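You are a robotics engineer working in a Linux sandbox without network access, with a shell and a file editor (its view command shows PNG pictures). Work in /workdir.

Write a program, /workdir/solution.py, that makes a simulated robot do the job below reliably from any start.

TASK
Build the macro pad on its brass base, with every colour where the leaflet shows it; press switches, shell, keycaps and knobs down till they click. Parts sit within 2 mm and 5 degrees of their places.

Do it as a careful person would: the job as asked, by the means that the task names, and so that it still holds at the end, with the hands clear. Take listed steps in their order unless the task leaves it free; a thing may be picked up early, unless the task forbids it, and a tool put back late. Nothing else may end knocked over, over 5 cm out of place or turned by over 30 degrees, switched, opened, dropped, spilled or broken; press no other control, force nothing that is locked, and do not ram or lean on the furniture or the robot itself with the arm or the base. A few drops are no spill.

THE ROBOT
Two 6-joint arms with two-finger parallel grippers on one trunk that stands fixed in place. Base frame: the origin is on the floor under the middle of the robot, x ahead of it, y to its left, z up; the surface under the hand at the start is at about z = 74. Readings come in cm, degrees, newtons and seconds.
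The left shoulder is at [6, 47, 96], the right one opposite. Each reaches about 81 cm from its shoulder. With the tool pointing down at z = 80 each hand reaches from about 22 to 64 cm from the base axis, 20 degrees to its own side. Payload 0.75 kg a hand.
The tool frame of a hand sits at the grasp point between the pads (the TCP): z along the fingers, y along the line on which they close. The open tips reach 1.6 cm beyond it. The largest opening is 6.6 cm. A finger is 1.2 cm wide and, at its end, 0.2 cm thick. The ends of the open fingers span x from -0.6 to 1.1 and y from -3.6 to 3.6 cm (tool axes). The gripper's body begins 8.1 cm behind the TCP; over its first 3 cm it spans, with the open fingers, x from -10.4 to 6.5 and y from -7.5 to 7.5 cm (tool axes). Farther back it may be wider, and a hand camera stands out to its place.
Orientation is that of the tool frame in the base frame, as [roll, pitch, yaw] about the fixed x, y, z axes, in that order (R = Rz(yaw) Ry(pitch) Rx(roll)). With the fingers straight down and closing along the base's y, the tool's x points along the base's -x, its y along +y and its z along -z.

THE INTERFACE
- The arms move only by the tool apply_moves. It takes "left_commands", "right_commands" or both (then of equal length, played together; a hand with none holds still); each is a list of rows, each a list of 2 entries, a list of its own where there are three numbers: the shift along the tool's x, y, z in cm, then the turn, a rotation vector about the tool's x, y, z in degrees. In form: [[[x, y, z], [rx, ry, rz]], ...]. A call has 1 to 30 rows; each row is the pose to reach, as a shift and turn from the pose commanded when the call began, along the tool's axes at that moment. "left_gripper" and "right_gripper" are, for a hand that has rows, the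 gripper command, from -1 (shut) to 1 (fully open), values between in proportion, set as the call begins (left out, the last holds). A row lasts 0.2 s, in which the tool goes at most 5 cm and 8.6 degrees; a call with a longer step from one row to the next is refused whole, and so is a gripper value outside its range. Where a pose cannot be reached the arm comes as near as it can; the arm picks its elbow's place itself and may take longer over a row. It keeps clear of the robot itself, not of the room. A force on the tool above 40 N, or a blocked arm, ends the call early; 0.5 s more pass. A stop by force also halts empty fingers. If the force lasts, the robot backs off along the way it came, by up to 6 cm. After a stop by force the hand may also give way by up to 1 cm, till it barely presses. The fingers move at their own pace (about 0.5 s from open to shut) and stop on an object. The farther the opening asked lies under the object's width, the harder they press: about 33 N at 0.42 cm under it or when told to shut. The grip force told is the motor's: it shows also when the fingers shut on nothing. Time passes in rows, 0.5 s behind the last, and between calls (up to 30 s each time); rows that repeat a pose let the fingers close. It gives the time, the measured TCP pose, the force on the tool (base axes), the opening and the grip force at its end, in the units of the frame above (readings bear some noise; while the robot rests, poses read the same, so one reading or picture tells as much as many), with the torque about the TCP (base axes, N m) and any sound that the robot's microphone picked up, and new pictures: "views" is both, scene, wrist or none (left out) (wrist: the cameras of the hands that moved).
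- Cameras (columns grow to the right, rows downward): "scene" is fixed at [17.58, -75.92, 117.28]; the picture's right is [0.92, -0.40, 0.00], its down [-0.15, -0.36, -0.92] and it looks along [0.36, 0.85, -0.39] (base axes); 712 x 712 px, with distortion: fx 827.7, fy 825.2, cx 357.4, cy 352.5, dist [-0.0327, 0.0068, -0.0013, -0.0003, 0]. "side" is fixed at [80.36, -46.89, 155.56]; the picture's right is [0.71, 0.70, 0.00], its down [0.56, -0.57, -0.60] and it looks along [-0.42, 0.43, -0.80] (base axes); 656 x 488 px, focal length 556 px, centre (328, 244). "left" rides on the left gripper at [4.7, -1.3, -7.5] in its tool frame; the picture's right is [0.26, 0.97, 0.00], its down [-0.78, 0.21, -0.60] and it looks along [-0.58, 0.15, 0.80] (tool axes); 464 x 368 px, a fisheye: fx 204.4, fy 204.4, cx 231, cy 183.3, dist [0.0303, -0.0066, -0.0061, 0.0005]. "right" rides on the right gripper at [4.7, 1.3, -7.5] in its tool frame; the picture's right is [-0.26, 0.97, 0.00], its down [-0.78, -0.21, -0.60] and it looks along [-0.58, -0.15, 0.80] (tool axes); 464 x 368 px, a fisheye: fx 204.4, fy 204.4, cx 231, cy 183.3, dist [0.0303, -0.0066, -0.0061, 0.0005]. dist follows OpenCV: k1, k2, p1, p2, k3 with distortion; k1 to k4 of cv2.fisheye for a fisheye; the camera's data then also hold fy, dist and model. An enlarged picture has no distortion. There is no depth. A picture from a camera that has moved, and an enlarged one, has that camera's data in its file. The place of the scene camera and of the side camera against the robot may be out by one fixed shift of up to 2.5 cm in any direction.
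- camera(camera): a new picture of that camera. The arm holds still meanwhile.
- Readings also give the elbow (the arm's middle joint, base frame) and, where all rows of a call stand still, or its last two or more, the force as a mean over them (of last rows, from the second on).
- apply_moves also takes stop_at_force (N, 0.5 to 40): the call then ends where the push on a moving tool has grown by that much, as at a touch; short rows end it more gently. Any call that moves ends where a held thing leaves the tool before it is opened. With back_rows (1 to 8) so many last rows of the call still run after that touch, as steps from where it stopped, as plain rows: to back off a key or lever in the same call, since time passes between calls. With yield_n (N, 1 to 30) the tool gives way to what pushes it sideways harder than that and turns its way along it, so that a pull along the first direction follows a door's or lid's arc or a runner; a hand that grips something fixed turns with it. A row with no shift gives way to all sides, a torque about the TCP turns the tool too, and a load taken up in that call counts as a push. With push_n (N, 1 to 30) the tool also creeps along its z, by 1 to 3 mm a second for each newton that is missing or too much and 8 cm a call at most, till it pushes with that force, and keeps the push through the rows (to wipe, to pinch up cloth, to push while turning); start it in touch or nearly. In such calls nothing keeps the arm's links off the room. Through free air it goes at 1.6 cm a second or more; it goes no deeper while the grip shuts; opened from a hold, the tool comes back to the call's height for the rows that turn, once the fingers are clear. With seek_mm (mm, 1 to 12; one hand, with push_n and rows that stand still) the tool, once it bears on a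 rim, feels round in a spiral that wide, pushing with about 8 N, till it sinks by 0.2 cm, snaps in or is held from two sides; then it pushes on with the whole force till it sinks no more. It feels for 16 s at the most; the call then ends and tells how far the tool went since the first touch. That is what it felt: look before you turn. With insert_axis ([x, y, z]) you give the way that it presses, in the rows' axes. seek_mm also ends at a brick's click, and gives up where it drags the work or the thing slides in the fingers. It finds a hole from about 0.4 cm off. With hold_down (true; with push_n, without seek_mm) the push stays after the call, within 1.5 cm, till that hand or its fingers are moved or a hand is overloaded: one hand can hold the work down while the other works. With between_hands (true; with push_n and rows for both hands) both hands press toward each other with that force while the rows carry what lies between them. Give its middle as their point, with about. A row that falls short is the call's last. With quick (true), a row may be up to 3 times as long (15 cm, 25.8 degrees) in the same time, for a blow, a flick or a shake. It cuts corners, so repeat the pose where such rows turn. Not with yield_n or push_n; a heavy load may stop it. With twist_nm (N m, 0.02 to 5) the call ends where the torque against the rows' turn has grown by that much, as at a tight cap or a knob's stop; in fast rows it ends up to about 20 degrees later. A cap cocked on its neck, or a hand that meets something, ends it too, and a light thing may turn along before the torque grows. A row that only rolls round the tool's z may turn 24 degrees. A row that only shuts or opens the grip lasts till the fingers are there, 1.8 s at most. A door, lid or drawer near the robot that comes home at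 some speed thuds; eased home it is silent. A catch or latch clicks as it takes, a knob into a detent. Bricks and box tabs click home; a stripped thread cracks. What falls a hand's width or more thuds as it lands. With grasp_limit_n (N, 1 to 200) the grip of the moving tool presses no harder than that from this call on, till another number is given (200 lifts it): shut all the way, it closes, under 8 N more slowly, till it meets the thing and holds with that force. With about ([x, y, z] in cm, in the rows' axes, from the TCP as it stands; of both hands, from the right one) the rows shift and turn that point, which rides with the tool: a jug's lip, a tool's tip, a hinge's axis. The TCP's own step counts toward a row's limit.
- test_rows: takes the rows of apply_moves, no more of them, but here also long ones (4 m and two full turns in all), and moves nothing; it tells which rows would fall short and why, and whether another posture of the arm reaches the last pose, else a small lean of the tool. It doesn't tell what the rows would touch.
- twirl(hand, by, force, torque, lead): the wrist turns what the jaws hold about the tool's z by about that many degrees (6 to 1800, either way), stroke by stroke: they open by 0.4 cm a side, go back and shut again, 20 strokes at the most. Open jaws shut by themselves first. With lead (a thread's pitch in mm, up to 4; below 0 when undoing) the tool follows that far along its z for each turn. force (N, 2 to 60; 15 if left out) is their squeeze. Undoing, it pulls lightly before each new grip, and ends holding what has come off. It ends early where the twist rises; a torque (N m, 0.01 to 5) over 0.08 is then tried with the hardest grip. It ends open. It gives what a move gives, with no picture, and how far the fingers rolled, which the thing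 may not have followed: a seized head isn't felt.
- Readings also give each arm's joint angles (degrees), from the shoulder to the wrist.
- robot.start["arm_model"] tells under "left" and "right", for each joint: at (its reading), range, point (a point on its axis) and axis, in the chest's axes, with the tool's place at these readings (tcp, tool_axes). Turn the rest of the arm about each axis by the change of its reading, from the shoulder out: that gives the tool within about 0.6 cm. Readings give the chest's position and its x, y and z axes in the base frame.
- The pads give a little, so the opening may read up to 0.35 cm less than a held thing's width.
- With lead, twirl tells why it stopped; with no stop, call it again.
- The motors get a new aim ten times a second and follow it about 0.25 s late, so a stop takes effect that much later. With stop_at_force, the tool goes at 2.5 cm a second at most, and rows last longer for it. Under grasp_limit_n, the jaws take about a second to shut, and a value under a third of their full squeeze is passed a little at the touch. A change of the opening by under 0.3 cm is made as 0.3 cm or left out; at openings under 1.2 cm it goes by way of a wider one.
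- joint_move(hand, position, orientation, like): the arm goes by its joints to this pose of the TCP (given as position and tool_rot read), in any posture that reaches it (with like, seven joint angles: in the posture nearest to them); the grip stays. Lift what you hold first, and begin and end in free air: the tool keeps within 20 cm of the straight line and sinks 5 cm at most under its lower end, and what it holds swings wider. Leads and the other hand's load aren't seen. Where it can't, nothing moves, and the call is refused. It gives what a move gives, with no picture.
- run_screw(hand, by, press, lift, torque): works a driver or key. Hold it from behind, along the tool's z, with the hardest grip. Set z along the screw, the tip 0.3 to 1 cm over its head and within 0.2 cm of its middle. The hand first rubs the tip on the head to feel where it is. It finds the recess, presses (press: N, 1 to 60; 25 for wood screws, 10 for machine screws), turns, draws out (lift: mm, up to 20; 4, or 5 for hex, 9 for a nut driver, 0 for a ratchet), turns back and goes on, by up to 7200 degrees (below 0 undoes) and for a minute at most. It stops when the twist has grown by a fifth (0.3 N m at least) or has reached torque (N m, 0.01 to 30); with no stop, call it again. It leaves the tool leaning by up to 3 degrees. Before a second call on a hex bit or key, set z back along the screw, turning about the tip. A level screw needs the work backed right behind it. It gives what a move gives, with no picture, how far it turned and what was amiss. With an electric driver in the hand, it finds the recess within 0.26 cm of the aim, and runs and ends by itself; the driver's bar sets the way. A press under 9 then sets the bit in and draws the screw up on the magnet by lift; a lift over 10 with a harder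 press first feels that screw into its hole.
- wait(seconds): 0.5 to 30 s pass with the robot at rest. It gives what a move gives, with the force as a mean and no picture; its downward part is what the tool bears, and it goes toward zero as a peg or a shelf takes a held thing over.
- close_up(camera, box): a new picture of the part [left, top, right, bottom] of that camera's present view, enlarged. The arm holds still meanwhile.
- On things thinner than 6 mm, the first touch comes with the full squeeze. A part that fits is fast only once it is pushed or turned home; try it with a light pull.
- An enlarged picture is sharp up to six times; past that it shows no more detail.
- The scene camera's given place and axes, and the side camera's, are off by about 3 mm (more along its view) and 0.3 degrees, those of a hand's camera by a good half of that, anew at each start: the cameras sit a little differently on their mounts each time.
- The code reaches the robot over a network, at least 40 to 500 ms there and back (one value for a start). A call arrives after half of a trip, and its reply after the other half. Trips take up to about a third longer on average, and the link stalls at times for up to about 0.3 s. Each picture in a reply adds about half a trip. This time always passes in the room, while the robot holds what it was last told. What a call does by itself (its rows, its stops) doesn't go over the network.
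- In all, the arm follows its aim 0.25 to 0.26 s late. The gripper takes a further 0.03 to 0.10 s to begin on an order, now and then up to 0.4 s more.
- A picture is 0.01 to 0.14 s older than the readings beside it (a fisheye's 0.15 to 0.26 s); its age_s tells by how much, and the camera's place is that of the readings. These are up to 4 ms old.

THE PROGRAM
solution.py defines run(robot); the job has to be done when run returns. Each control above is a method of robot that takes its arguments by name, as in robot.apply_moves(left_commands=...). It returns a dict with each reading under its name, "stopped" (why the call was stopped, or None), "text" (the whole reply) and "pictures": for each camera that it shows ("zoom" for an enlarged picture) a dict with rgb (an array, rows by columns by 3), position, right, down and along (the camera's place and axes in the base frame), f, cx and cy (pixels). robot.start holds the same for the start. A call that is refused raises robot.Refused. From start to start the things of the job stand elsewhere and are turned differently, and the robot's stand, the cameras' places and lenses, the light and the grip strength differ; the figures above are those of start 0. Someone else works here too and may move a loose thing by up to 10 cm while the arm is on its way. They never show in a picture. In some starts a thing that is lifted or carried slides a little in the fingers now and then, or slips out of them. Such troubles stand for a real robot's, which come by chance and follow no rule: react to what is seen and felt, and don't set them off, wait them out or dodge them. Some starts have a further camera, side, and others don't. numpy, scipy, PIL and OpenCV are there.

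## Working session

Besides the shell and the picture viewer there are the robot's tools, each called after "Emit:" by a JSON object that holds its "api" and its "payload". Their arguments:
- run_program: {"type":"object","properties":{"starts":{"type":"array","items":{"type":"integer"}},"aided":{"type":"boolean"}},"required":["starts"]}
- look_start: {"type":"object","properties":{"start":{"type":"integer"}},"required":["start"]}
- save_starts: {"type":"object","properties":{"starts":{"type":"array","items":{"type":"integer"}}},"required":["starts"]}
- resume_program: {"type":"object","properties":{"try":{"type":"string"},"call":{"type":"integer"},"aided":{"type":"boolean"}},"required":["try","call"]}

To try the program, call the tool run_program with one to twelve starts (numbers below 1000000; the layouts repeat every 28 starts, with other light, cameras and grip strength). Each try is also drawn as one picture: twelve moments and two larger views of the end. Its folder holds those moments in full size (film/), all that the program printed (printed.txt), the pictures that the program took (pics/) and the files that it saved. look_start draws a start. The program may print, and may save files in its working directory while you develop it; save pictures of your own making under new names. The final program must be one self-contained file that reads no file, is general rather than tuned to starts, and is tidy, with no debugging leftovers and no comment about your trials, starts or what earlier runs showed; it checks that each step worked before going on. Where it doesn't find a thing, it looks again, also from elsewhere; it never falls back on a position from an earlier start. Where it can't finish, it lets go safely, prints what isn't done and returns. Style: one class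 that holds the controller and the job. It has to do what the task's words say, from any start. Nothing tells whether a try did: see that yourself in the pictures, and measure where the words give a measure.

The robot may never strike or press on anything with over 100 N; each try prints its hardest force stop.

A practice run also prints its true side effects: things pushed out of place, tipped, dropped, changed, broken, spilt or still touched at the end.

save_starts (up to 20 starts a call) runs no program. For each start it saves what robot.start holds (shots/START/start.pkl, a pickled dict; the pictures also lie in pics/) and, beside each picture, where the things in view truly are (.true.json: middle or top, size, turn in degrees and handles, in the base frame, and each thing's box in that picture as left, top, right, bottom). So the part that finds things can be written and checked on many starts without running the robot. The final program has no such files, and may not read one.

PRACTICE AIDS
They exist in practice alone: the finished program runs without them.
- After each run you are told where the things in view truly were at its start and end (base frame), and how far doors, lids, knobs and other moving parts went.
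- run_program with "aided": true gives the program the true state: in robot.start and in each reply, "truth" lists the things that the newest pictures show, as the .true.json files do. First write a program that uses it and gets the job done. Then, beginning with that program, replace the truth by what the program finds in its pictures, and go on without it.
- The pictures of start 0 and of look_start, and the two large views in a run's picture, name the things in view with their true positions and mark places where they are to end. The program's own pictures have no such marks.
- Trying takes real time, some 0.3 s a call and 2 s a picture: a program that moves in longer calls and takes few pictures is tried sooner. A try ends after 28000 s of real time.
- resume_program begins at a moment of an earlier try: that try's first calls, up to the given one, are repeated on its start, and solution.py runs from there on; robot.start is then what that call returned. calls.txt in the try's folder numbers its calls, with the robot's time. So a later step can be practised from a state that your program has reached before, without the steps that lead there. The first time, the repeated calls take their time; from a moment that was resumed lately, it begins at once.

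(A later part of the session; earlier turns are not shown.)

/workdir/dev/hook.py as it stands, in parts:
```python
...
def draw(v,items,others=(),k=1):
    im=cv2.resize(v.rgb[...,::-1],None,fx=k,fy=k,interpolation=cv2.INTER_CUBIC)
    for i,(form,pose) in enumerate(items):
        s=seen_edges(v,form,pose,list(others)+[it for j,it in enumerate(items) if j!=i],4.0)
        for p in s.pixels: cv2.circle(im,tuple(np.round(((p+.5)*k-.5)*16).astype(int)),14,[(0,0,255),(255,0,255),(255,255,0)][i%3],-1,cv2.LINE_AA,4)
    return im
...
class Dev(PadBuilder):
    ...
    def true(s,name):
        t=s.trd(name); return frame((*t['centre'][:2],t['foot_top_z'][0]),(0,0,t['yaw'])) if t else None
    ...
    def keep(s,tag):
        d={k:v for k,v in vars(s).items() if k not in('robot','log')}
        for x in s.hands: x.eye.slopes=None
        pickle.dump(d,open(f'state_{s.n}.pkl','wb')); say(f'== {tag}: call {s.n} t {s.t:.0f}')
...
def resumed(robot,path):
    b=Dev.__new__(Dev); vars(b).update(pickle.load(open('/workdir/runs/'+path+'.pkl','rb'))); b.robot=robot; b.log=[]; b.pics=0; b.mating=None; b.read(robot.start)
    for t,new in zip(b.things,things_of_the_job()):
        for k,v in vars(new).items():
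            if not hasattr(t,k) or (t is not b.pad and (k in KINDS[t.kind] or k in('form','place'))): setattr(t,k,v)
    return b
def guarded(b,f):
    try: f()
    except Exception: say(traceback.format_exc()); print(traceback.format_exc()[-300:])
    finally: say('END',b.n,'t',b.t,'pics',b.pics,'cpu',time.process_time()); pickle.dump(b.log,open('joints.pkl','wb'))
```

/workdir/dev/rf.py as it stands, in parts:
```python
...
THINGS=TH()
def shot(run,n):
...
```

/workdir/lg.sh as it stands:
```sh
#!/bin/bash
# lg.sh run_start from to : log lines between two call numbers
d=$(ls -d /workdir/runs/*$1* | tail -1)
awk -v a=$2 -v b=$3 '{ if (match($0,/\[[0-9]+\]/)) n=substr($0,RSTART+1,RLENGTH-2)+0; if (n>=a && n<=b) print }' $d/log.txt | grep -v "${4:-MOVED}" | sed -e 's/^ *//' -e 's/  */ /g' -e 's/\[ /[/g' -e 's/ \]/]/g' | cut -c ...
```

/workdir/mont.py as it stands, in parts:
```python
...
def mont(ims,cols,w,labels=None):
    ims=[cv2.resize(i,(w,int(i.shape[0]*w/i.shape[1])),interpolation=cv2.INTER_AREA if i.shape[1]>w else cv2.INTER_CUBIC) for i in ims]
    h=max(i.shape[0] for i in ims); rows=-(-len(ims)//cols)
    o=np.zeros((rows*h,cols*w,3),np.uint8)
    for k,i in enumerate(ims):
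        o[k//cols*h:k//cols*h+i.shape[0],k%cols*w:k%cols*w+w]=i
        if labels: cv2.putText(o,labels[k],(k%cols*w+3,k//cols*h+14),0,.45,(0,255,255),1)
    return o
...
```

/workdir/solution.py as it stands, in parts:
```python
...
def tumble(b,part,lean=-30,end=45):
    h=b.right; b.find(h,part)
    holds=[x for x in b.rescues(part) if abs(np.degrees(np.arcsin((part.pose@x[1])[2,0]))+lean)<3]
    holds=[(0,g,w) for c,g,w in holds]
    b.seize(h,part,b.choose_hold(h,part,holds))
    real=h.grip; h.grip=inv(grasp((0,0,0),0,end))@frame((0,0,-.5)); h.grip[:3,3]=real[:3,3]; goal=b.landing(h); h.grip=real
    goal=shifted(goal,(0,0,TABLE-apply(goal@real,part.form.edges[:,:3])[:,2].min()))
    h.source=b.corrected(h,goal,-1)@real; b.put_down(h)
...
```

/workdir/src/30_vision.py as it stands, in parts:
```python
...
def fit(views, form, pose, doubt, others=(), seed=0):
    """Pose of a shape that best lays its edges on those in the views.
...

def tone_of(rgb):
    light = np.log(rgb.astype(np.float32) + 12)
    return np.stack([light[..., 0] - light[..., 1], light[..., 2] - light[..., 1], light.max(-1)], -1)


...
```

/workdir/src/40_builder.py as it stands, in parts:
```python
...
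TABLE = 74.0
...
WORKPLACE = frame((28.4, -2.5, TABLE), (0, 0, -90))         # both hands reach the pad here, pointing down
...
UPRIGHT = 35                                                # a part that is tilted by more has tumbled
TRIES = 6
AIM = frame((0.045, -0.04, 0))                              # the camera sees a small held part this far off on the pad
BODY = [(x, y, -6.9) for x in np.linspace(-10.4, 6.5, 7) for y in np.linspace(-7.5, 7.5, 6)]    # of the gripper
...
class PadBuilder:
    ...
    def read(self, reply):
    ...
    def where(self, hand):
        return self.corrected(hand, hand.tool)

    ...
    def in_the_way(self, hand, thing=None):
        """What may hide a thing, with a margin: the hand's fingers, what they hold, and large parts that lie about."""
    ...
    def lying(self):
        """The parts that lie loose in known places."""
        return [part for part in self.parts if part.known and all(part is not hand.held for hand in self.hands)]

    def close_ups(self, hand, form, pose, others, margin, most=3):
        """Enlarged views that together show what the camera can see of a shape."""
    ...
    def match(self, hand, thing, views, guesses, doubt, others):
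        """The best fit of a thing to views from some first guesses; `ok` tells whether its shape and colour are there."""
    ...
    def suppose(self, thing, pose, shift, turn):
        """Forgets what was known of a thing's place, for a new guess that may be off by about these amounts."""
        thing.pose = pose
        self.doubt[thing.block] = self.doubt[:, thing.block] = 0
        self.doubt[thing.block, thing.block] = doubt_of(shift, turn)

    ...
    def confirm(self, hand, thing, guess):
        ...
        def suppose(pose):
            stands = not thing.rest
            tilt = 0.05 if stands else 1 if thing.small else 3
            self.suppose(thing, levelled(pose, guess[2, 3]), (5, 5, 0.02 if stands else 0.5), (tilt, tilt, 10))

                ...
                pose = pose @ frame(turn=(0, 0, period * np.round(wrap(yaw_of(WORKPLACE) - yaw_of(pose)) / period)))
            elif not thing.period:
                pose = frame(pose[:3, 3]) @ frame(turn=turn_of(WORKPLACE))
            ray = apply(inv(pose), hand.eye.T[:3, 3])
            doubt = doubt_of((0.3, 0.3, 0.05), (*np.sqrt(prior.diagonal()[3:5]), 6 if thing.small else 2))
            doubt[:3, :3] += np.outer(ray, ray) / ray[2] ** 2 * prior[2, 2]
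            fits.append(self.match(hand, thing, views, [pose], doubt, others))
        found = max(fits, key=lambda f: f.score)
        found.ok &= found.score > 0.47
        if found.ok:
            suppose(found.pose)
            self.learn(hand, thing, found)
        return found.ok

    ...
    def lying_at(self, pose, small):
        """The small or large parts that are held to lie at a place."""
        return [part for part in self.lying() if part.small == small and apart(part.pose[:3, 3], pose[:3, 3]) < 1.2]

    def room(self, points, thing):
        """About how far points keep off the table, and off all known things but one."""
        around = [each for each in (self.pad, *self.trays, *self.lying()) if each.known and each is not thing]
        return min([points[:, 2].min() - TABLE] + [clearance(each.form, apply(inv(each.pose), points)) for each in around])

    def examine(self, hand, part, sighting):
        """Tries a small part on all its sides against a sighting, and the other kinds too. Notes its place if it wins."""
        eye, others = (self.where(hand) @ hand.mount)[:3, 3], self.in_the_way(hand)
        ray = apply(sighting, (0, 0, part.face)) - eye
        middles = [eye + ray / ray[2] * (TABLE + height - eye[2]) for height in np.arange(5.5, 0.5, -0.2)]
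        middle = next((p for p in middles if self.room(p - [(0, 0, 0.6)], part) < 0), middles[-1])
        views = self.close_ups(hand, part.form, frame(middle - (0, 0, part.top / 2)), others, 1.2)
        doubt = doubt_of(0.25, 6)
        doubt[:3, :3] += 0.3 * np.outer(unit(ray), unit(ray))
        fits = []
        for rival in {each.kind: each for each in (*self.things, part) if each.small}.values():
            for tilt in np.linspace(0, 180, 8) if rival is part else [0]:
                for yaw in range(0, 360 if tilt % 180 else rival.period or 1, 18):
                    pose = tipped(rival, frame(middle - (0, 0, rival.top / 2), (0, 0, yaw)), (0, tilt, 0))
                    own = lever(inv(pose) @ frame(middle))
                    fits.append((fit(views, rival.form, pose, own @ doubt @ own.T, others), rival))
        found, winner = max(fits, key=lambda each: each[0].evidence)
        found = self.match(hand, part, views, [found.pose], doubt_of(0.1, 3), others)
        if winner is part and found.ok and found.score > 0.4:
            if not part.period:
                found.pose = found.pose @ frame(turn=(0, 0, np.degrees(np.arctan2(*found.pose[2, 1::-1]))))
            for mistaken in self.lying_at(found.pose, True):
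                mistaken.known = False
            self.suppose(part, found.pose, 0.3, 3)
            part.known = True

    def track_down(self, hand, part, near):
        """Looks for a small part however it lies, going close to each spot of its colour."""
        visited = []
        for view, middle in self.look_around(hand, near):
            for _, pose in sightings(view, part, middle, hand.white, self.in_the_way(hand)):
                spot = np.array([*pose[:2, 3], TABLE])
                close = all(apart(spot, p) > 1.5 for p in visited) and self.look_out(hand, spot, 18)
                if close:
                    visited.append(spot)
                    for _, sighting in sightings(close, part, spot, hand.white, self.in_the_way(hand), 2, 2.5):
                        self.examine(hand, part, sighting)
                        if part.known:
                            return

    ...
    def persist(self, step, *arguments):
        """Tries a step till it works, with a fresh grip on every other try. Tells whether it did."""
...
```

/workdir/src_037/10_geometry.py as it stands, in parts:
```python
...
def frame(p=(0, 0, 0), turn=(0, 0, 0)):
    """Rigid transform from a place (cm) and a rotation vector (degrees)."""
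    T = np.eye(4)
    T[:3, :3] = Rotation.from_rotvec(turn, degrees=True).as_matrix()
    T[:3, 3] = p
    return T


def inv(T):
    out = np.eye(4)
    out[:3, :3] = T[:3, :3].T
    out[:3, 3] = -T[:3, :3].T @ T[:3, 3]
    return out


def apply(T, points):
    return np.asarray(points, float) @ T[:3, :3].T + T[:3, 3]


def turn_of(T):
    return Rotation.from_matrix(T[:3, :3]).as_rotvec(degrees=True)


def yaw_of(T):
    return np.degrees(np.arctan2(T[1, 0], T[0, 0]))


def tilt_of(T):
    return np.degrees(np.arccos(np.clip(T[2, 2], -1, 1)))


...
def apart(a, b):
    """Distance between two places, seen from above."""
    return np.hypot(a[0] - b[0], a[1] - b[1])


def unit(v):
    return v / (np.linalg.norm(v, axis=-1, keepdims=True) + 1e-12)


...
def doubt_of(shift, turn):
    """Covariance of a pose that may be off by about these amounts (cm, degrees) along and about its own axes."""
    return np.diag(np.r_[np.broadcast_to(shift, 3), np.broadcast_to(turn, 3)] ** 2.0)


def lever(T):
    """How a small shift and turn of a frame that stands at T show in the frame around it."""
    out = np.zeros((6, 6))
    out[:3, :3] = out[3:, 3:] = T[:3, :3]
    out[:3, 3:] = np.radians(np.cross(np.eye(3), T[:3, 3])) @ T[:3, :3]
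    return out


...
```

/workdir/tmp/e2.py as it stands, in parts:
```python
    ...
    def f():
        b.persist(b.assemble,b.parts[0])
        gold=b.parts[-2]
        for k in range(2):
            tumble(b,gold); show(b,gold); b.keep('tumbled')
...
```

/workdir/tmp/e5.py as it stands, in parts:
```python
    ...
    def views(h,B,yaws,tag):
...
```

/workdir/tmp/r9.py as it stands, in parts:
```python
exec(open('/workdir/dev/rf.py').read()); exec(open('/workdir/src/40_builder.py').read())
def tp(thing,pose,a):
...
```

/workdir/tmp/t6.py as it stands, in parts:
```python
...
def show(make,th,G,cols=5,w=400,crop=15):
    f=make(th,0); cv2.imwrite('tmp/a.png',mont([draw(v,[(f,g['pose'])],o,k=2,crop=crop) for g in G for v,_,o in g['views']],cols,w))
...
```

View /workdir/tmp/a.png

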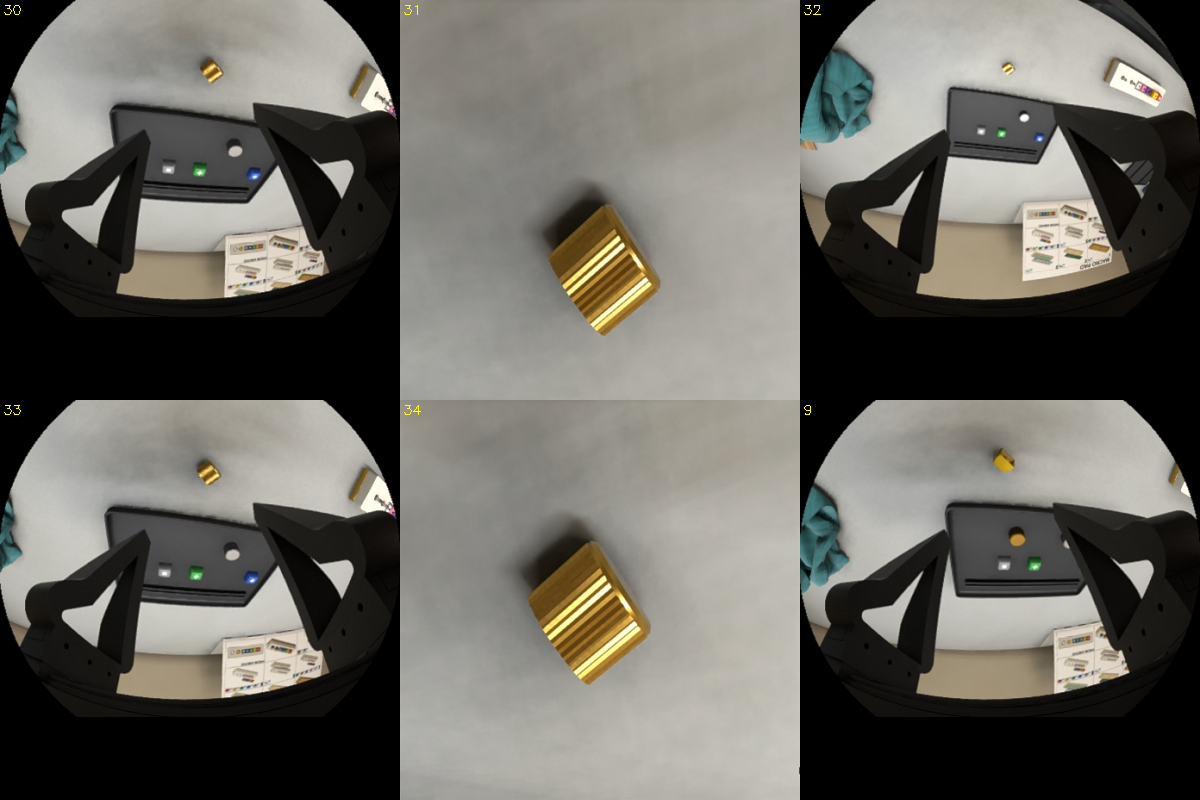

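```bash
cd /workdir && python3 - <<'E'
p='src/40_builder.py'; s=open(p).read()
i=s.index("        doubt = doubt_of(0.25, 6)\n"); j=s.index("        found = self.match(hand, part, views, [found.pose], doubt_of(0.1, 3)")
s=s[:i]+'''        rivals = {each.kind: each for each in self.things if each.small and each.kind != part.kind}.values()
        found = fit_anyhow(views, part, np.linspace(0, 180, 8), middle, ray, others)
'''+s[j:]
s=s.replace('''        if winner is part and found.ok and found.score > 0.4:
''','''        if found.ok and found.score > 0.4 and all(
                fit_anyhow(views, rival, [0], middle, ray, others).evidence < found.evidence for rival in rivals):
''')
open(p,'w').write(s)
p='src/30_vision.py'; s=open(p).read()
s=s.replace('''def tone_of(rgb):''','''def fit_anyhow(views, thing, tilts, middle, ray, others):
    """The best fit of a small thing that lies at some tilt and any yaw, with its middle near a point of a line of sight."""
    doubt = doubt_of(0.25, 6)
    doubt[:3, :3] += 0.3 * np.outer(unit(ray), unit(ray))
    fits = []
    for tilt in tilts:
        for yaw in range(0, 360 if tilt % 180 else thing.period or 1, 18):
            pose = frame(middle, (0, 0, yaw)) @ frame(turn=(0, tilt, 0)) @ frame((0, 0, -thing.top / 2))
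            own = lever(inv(pose) @ frame(middle))
            fits.append(fit(views, thing.form, pose, own @ doubt @ own.T, others))
    return max(fits, key=lambda found: found.evidence)


def tone_of(rgb):''')
open(p,'w').write(s)
E
cat > tmp/x1.py <<'E'
exec(open('/workdir/dev/rf.py').read())
# x1.py run:n .. : all kinds against an examine shot
ims=[];lab=[]
for a in sys.argv[1:]:
    run,n=a.split(':'); d=shot(sorted(glob.glob(f'/workdir/runs/*{run}*'))[-1],int(n)); v=d.views[0]
    middle=apply(d.pose,(0,0,d.thing.top/2)); ray=middle-v.T[:3,3]
    print(a,d.name,d.true and (d.true['centre'],d.true['tilt']),middle)
    for k in [d.name]+[x for x in('teal switch','red keycap','gold knob') if x.split()[1]!=d.thing.kind]:
        t=time.time(); f=fit_anyhow(d.views,THINGS[k],np.linspace(0,180,8) if k==d.name else [0],middle,ray,d.others)
        print('  ',k,f'{f.score:.2f} e{f.evidence:.0f} tilt {tilt_of(f.pose):.0f}',apply(f.pose,(0,0,THINGS[k].top/2)),f'{time.time()-t:.1f}s')
        ims.append(draw(v,[(THINGS[k].form,f.pose)],d.others,k=2,crop=15)); lab.append(f'{a} {f.score:.2f} e{f.evidence:.0f}')
cv2.imwrite('/workdir/tmp/a.png',mont(ims,3,300,lab))
E
python3 -W ignore tmp/x1.py 038_start202:234 038_start202:214 038_start202:235
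```

```text
038_start202:234 gold knob ([35.0, -30.6, 75.0], 90) [ 35.72 -31.07  74.73]
   gold knob 0.63 e55 tilt 92 [ 35.23 -31.42  75.59] 7.3s
   teal switch 0.46 e69 tilt 6 [ 35.72 -31.06  74.73] 0.4s
   red keycap 0.55 e41 tilt 8 [ 35.87 -31.17  73.55] 0.3s
038_start202:214 yellow keycap ([35.4, -34.9, 74.9], 102) [ 35.6  -35.79  75.21]
   yellow keycap 0.68 e101 tilt 101 [ 35.6  -35.79  75.21] 8.7s
   teal switch 0.24 e-5 tilt 6 [ 35.43 -35.83  76.1 ] 0.4s
   gold knob 0.23 e-3 tilt 8 [ 35.89 -35.64  74.35] 0.1s
038_start202:235 gold knob ([35.0, -30.6, 75.0], 90) [ 44.19 -25.92  75.62]
   gold knob 0.61 e89 tilt 1 [ 44.19 -25.92  75.61] 8.2s
   teal switch 0.15 e-42 tilt 3 [ 43.99 -26.    77.28] 0.4s
   red keycap 0.23 e-3 tilt 8 [ 44.69 -25.6   74.57] 0.3s
```

View /workdir/tmp/a.png

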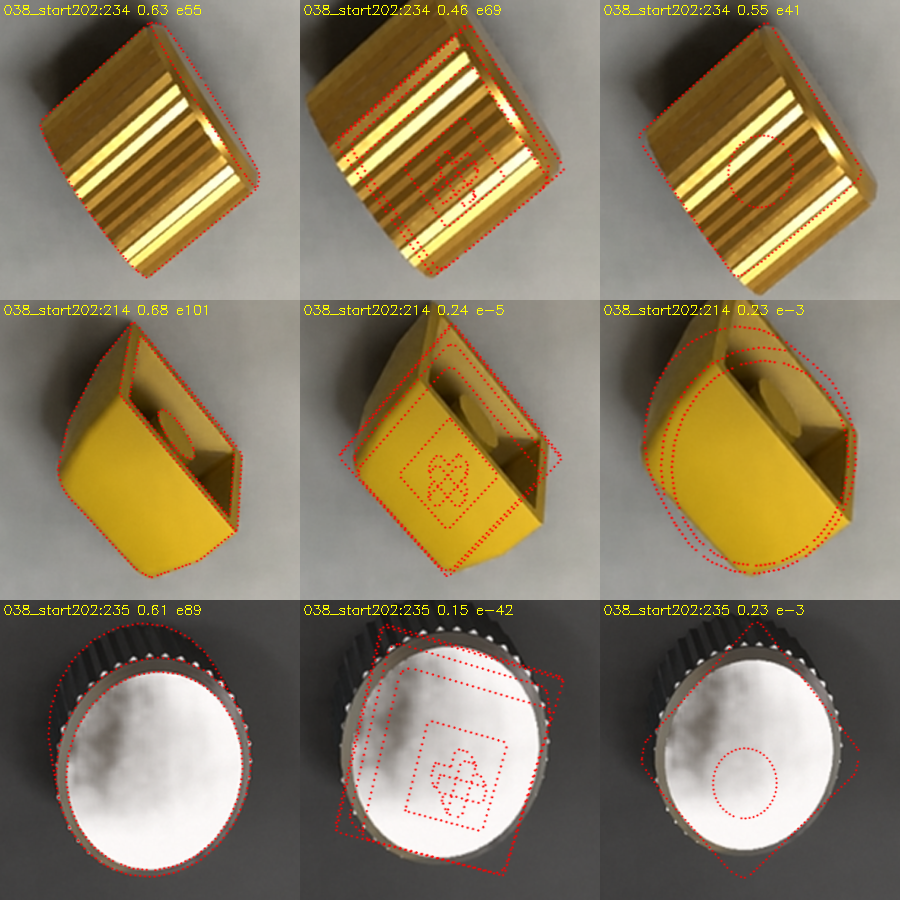

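```bash
cd /workdir && python3 - <<'E'
p='src/40_builder.py'; s=open(p).read()
i=s.index("    def examine(self"); j=s.index("    def track_down(")
s=s[:i]+'''    def examine(self, hand, part, sighting):
        """Tries a small part on all its sides against a sighting. Notes its place, unless that is some other part's."""
        eye, others = (self.where(hand) @ hand.mount)[:3, 3], self.in_the_way(hand)
        ray = apply(sighting, (0, 0, part.face)) - eye
        middles = [eye + ray / ray[2] * (TABLE + height - eye[2]) for height in np.arange(5.5, 0.5, -0.2)]
        middle = next((p for p in middles if self.room(p - [(0, 0, 0.6)], part) < 0), middles[-1])
        views = self.close_ups(hand, part.form, frame(middle - (0, 0, part.top / 2)), others, 1.2)
        found = self.match(hand, part, views, [fit_anyhow(views, part, middle, ray, others).pose], doubt_of(0.1, 3), others)
        if not found.ok or found.score < SURE:
            return
        fitted = [(each, self.pad.pose @ each.place) for each in self.things if each.small and each not in self.parts]
        for rival, pose in fitted + [(each, each.pose) for each in self.lying() if each.small]:
            if apart(pose[:3, 3], middle) < 1.8:
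                guess = frame((*(middle - ray / ray[2] * (middle[2] - pose[2, 3] - rival.top / 2))[:2], pose[2, 3]), turn_of(pose))
                other = self.match(hand, rival, views, [guess], doubt_of(0.3, 3), others)
                if other.ok and other.score > SURE and 1.5 * other.evidence > found.evidence:
                    return
        for mistaken in self.lying_at(found.pose, True):
            mistaken.known = False
        spin = np.arctan2(*found.pose[2, 1::-1]) if tilt_of(found.pose) > 10 else np.radians(yaw_of(WORKPLACE) - yaw_of(found.pose))
        period = part.period or 1
        self.suppose(part, found.pose @ frame(turn=(0, 0, period * np.round(np.degrees(spin) / period))), 0.3, 3)
        part.known = True

'''+s[j:]
s=s.replace("found.score > 0.47","found.score > SURE").replace("TRIES = 6\n","SURE = 0.47                                                 # the least score of a fit that finds a thing anew\nTRIES = 6\n")
open(p,'w').write(s)
p='src/30_vision.py'; s=open(p).read()
s=s.replace("def fit_anyhow(views, thing, tilts, middle, ray, others):","def fit_anyhow(views, thing, middle, ray, others):").replace("lies at some tilt and any yaw,","lies at any tilt and yaw,").replace("for tilt in tilts:","for tilt in np.linspace(0, 180, 8):")
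open(p,'w').write(s)
E
python3 - <<'E'
s=open('/workdir/tmp/e2.py').read(); s=s[:s.index('def run')]; open('/workdir/dev/tumble.py','w').write(s)
E
cat > tmp/e2.py <<'E'
def run(robot):
    b=resumed(robot,'038_start202/state_875')
    def f():
        gold=b.parts[-2]
        tumble(b,gold); show(b,gold); b.keep('tumbled')
        tumble(b,gold); show(b,gold); b.keep('tumbled')
        b.persist(b.pick,b.right,gold)
    guarded(b,f)
E
./build.sh dev/hook.py dev/tumble.py tmp/e2.py
```

```text
(no output)
```

Emit:
{"api": "resume_program", "payload": {"try": "038_start202", "call": 875, "aided": true}}

```text
start 202: the program ran to its end; ended at 1357 s after 14 calls; force stops 0; side effects: none; picture: runs/039_start202/film.png
truly, at the start (base frame, cm): green pad board middle [59.9, 33.7, 76.4], turned -78.0 degrees; silver pad plate middle [68.1, 31.5, 75.4], turned -90.0 degrees; cream pad shell middle [51.9, 31.5, 76.0], turned -90.0 degrees; teal pad switch middle [61.5, -25.7, 75.8], turned -90.0 degrees; orange pad switch middle [61.5, -13.1, 75.8], turned -90.0 degrees; purple pad switch middle [61.5, -29.9, 75.8], turned -90.0 degrees; pink pad switch middle [61.5, -17.3, 75.8], turned -90.0 degrees; white pad switch middle [61.5, -21.5, 75.8], turned -90.0 degrees; red pad keycap middle [56.5, -17.1, 75.0], turned -90.0 degrees; yellow pad keycap middle [56.5, -30.3, 75.0], turned -90.0 degrees; green pad keycap middle [56.5, -21.5, 75.0], turned -90.0 degrees; blue pad keycap middle [56.5, -12.7, 75.0], turned -90.0 degrees; grey pad keycap middle [56.5, -25.9, 75.0], turned -90.0 degrees; gold pad knob middle [51.5, -25.0, 75.1], turned -90.0 degrees; silver pad knob middle [51.5, -18.0, 75.1], turned -90.0 degrees; black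 key parts tray middle [56.5, -21.5, 74.7], turned -90.0 degrees
truly, at the end (base frame, cm): silver pad plate middle [28.9, -2.2, 76.0], turned -87.0 degrees; cream pad shell middle [28.9, -2.3, 75.9], turned -88.0 degrees; orange pad switch middle [28.7, 2.3, 76.3], turned -87.0 degrees; purple pad switch middle [28.8, 0.4, 76.3], turned -87.0 degrees; pink pad switch middle [28.9, -1.6, 76.3], turned -87.0 degrees; red pad keycap middle [28.6, 4.2, 77.3], turned -88.0 degrees; yellow pad keycap middle [28.7, 1.3, 77.8], turned 0.0 degrees; green pad keycap middle [49.0, -28.6, 75.0], turned -89.0 degrees; blue pad keycap middle [48.8, -19.8, 75.0], turned -89.0 degrees; grey pad keycap middle [49.0, -33.0, 75.0], turned -89.0 degrees; gold pad knob middle [34.9, -30.8, 75.0], turned -127.0 degrees; silver pad knob middle [43.9, -25.1, 75.1], turned -89.0 degrees; black key parts tray middle [48.9, -28.5, 74.7], turned -89.0 degrees; black case parts tray middle [51.2, 31.5, 74.7], turned -90.0 degrees; brass pad base middle [28.9, -2.3, 75.1], turned -87.0 degrees; yellow duster middle [54.3, 55.7, 76.7], its own corners [[56.0, 51.5, 74.5], [65.8, 55.3, 74.5], [58.3, 49.2, 74.5], [43.0, 56.3, 74.1]], 25% lying open

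           ~~~~~^^^^^^^^^^
  File "solution.py", line 1379, in seize
    self.insist(hand, thing, wary=False)
    ~~~~~~~~~~~^^^^^^^^^^^^^^^^^^^^^^^^^
  File "solution.py", line 1149, in insist
    raise Trouble(f"the {thing.name} isn't where it was")
RuntimeError: the gold knob isn't where it was
```

```bash
cd /workdir && ./lg.sh 039_start202 720 1905 "^ *err\|lower\|look_out\| measure " | cut -c1-150 | head -70
```

```text
[875] > track_down right gold knob [35.25 -32.23 74.95]
MOVED 876 yellow pad keycap [28.7, 2.2, 77.3] 2.0 -> [28.7, 1.3, 77.8] 0.0 tilt 0 [77.2, 78.4]
[880] v234 examine gold knob [36.11 -31.96 74.8 86.7 -86.11 -52.17] d [-0. -0. 0.01 -0.03 -0.04 -0.] 0.59 e56 0.0s 
[880] > seize right gold knob hold [-0.1 0. 0.75 -0. 62.06 0.] cost -0.24
[889] TROUBLE in seize: the gold knob isn't where it was
Traceback (most recent call last):
File "solution.py", line 1791, in guarded
try: f()
~^^
File "solution.py", line 1808, in f
tumble(b,gold); show(b,gold); b.keep('tumbled')
~~~~~~^^^^^^^^
File "solution.py", line 1798, in tumble
b.seize(h,part,b.choose_hold(h,part,holds))
~~~~~~~^^^^^^^^^^^^^^^^^^^^^^^^^^^^^^^^^^^^
File "solution.py", line 1769, in f
try: r=inner(s,*a,**k)
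~~~~~^^^^^^^^^^
File "solution.py", line 1379, in seize
self.insist(hand, thing, wary=False)
~~~~~~~~~~~^^^^^^^^^^^^^^^^^^^^^^^^^
File "solution.py", line 1149, in insist
raise Trouble(f"the {thing.name} isn't where it was")
RuntimeError: the gold knob isn't where it was

END 889 t 1357.0 pics 5 cpu 7.739533186
```

```bash
cd /workdir; wc -l src/*.py; cat build.sh
```

```text
   10 src/00_head.py
  184 src/10_geometry.py
  141 src/20_parts.py
  286 src/30_vision.py
   71 src/35_arm.py
 1004 src/40_builder.py
    2 src/50_run.py
 1698 total
#!/bin/bash
# build.sh [extra files] -> solution.py
cd /workdir; for f in src/[0-4]*.py; do cat $f | sed -e :a -e '/^\n*$/{$d;N;ba' -e '}'; echo; echo; done > solution.py; cat "$@" >> solution.py; python3 -m py_compile solution.py
```

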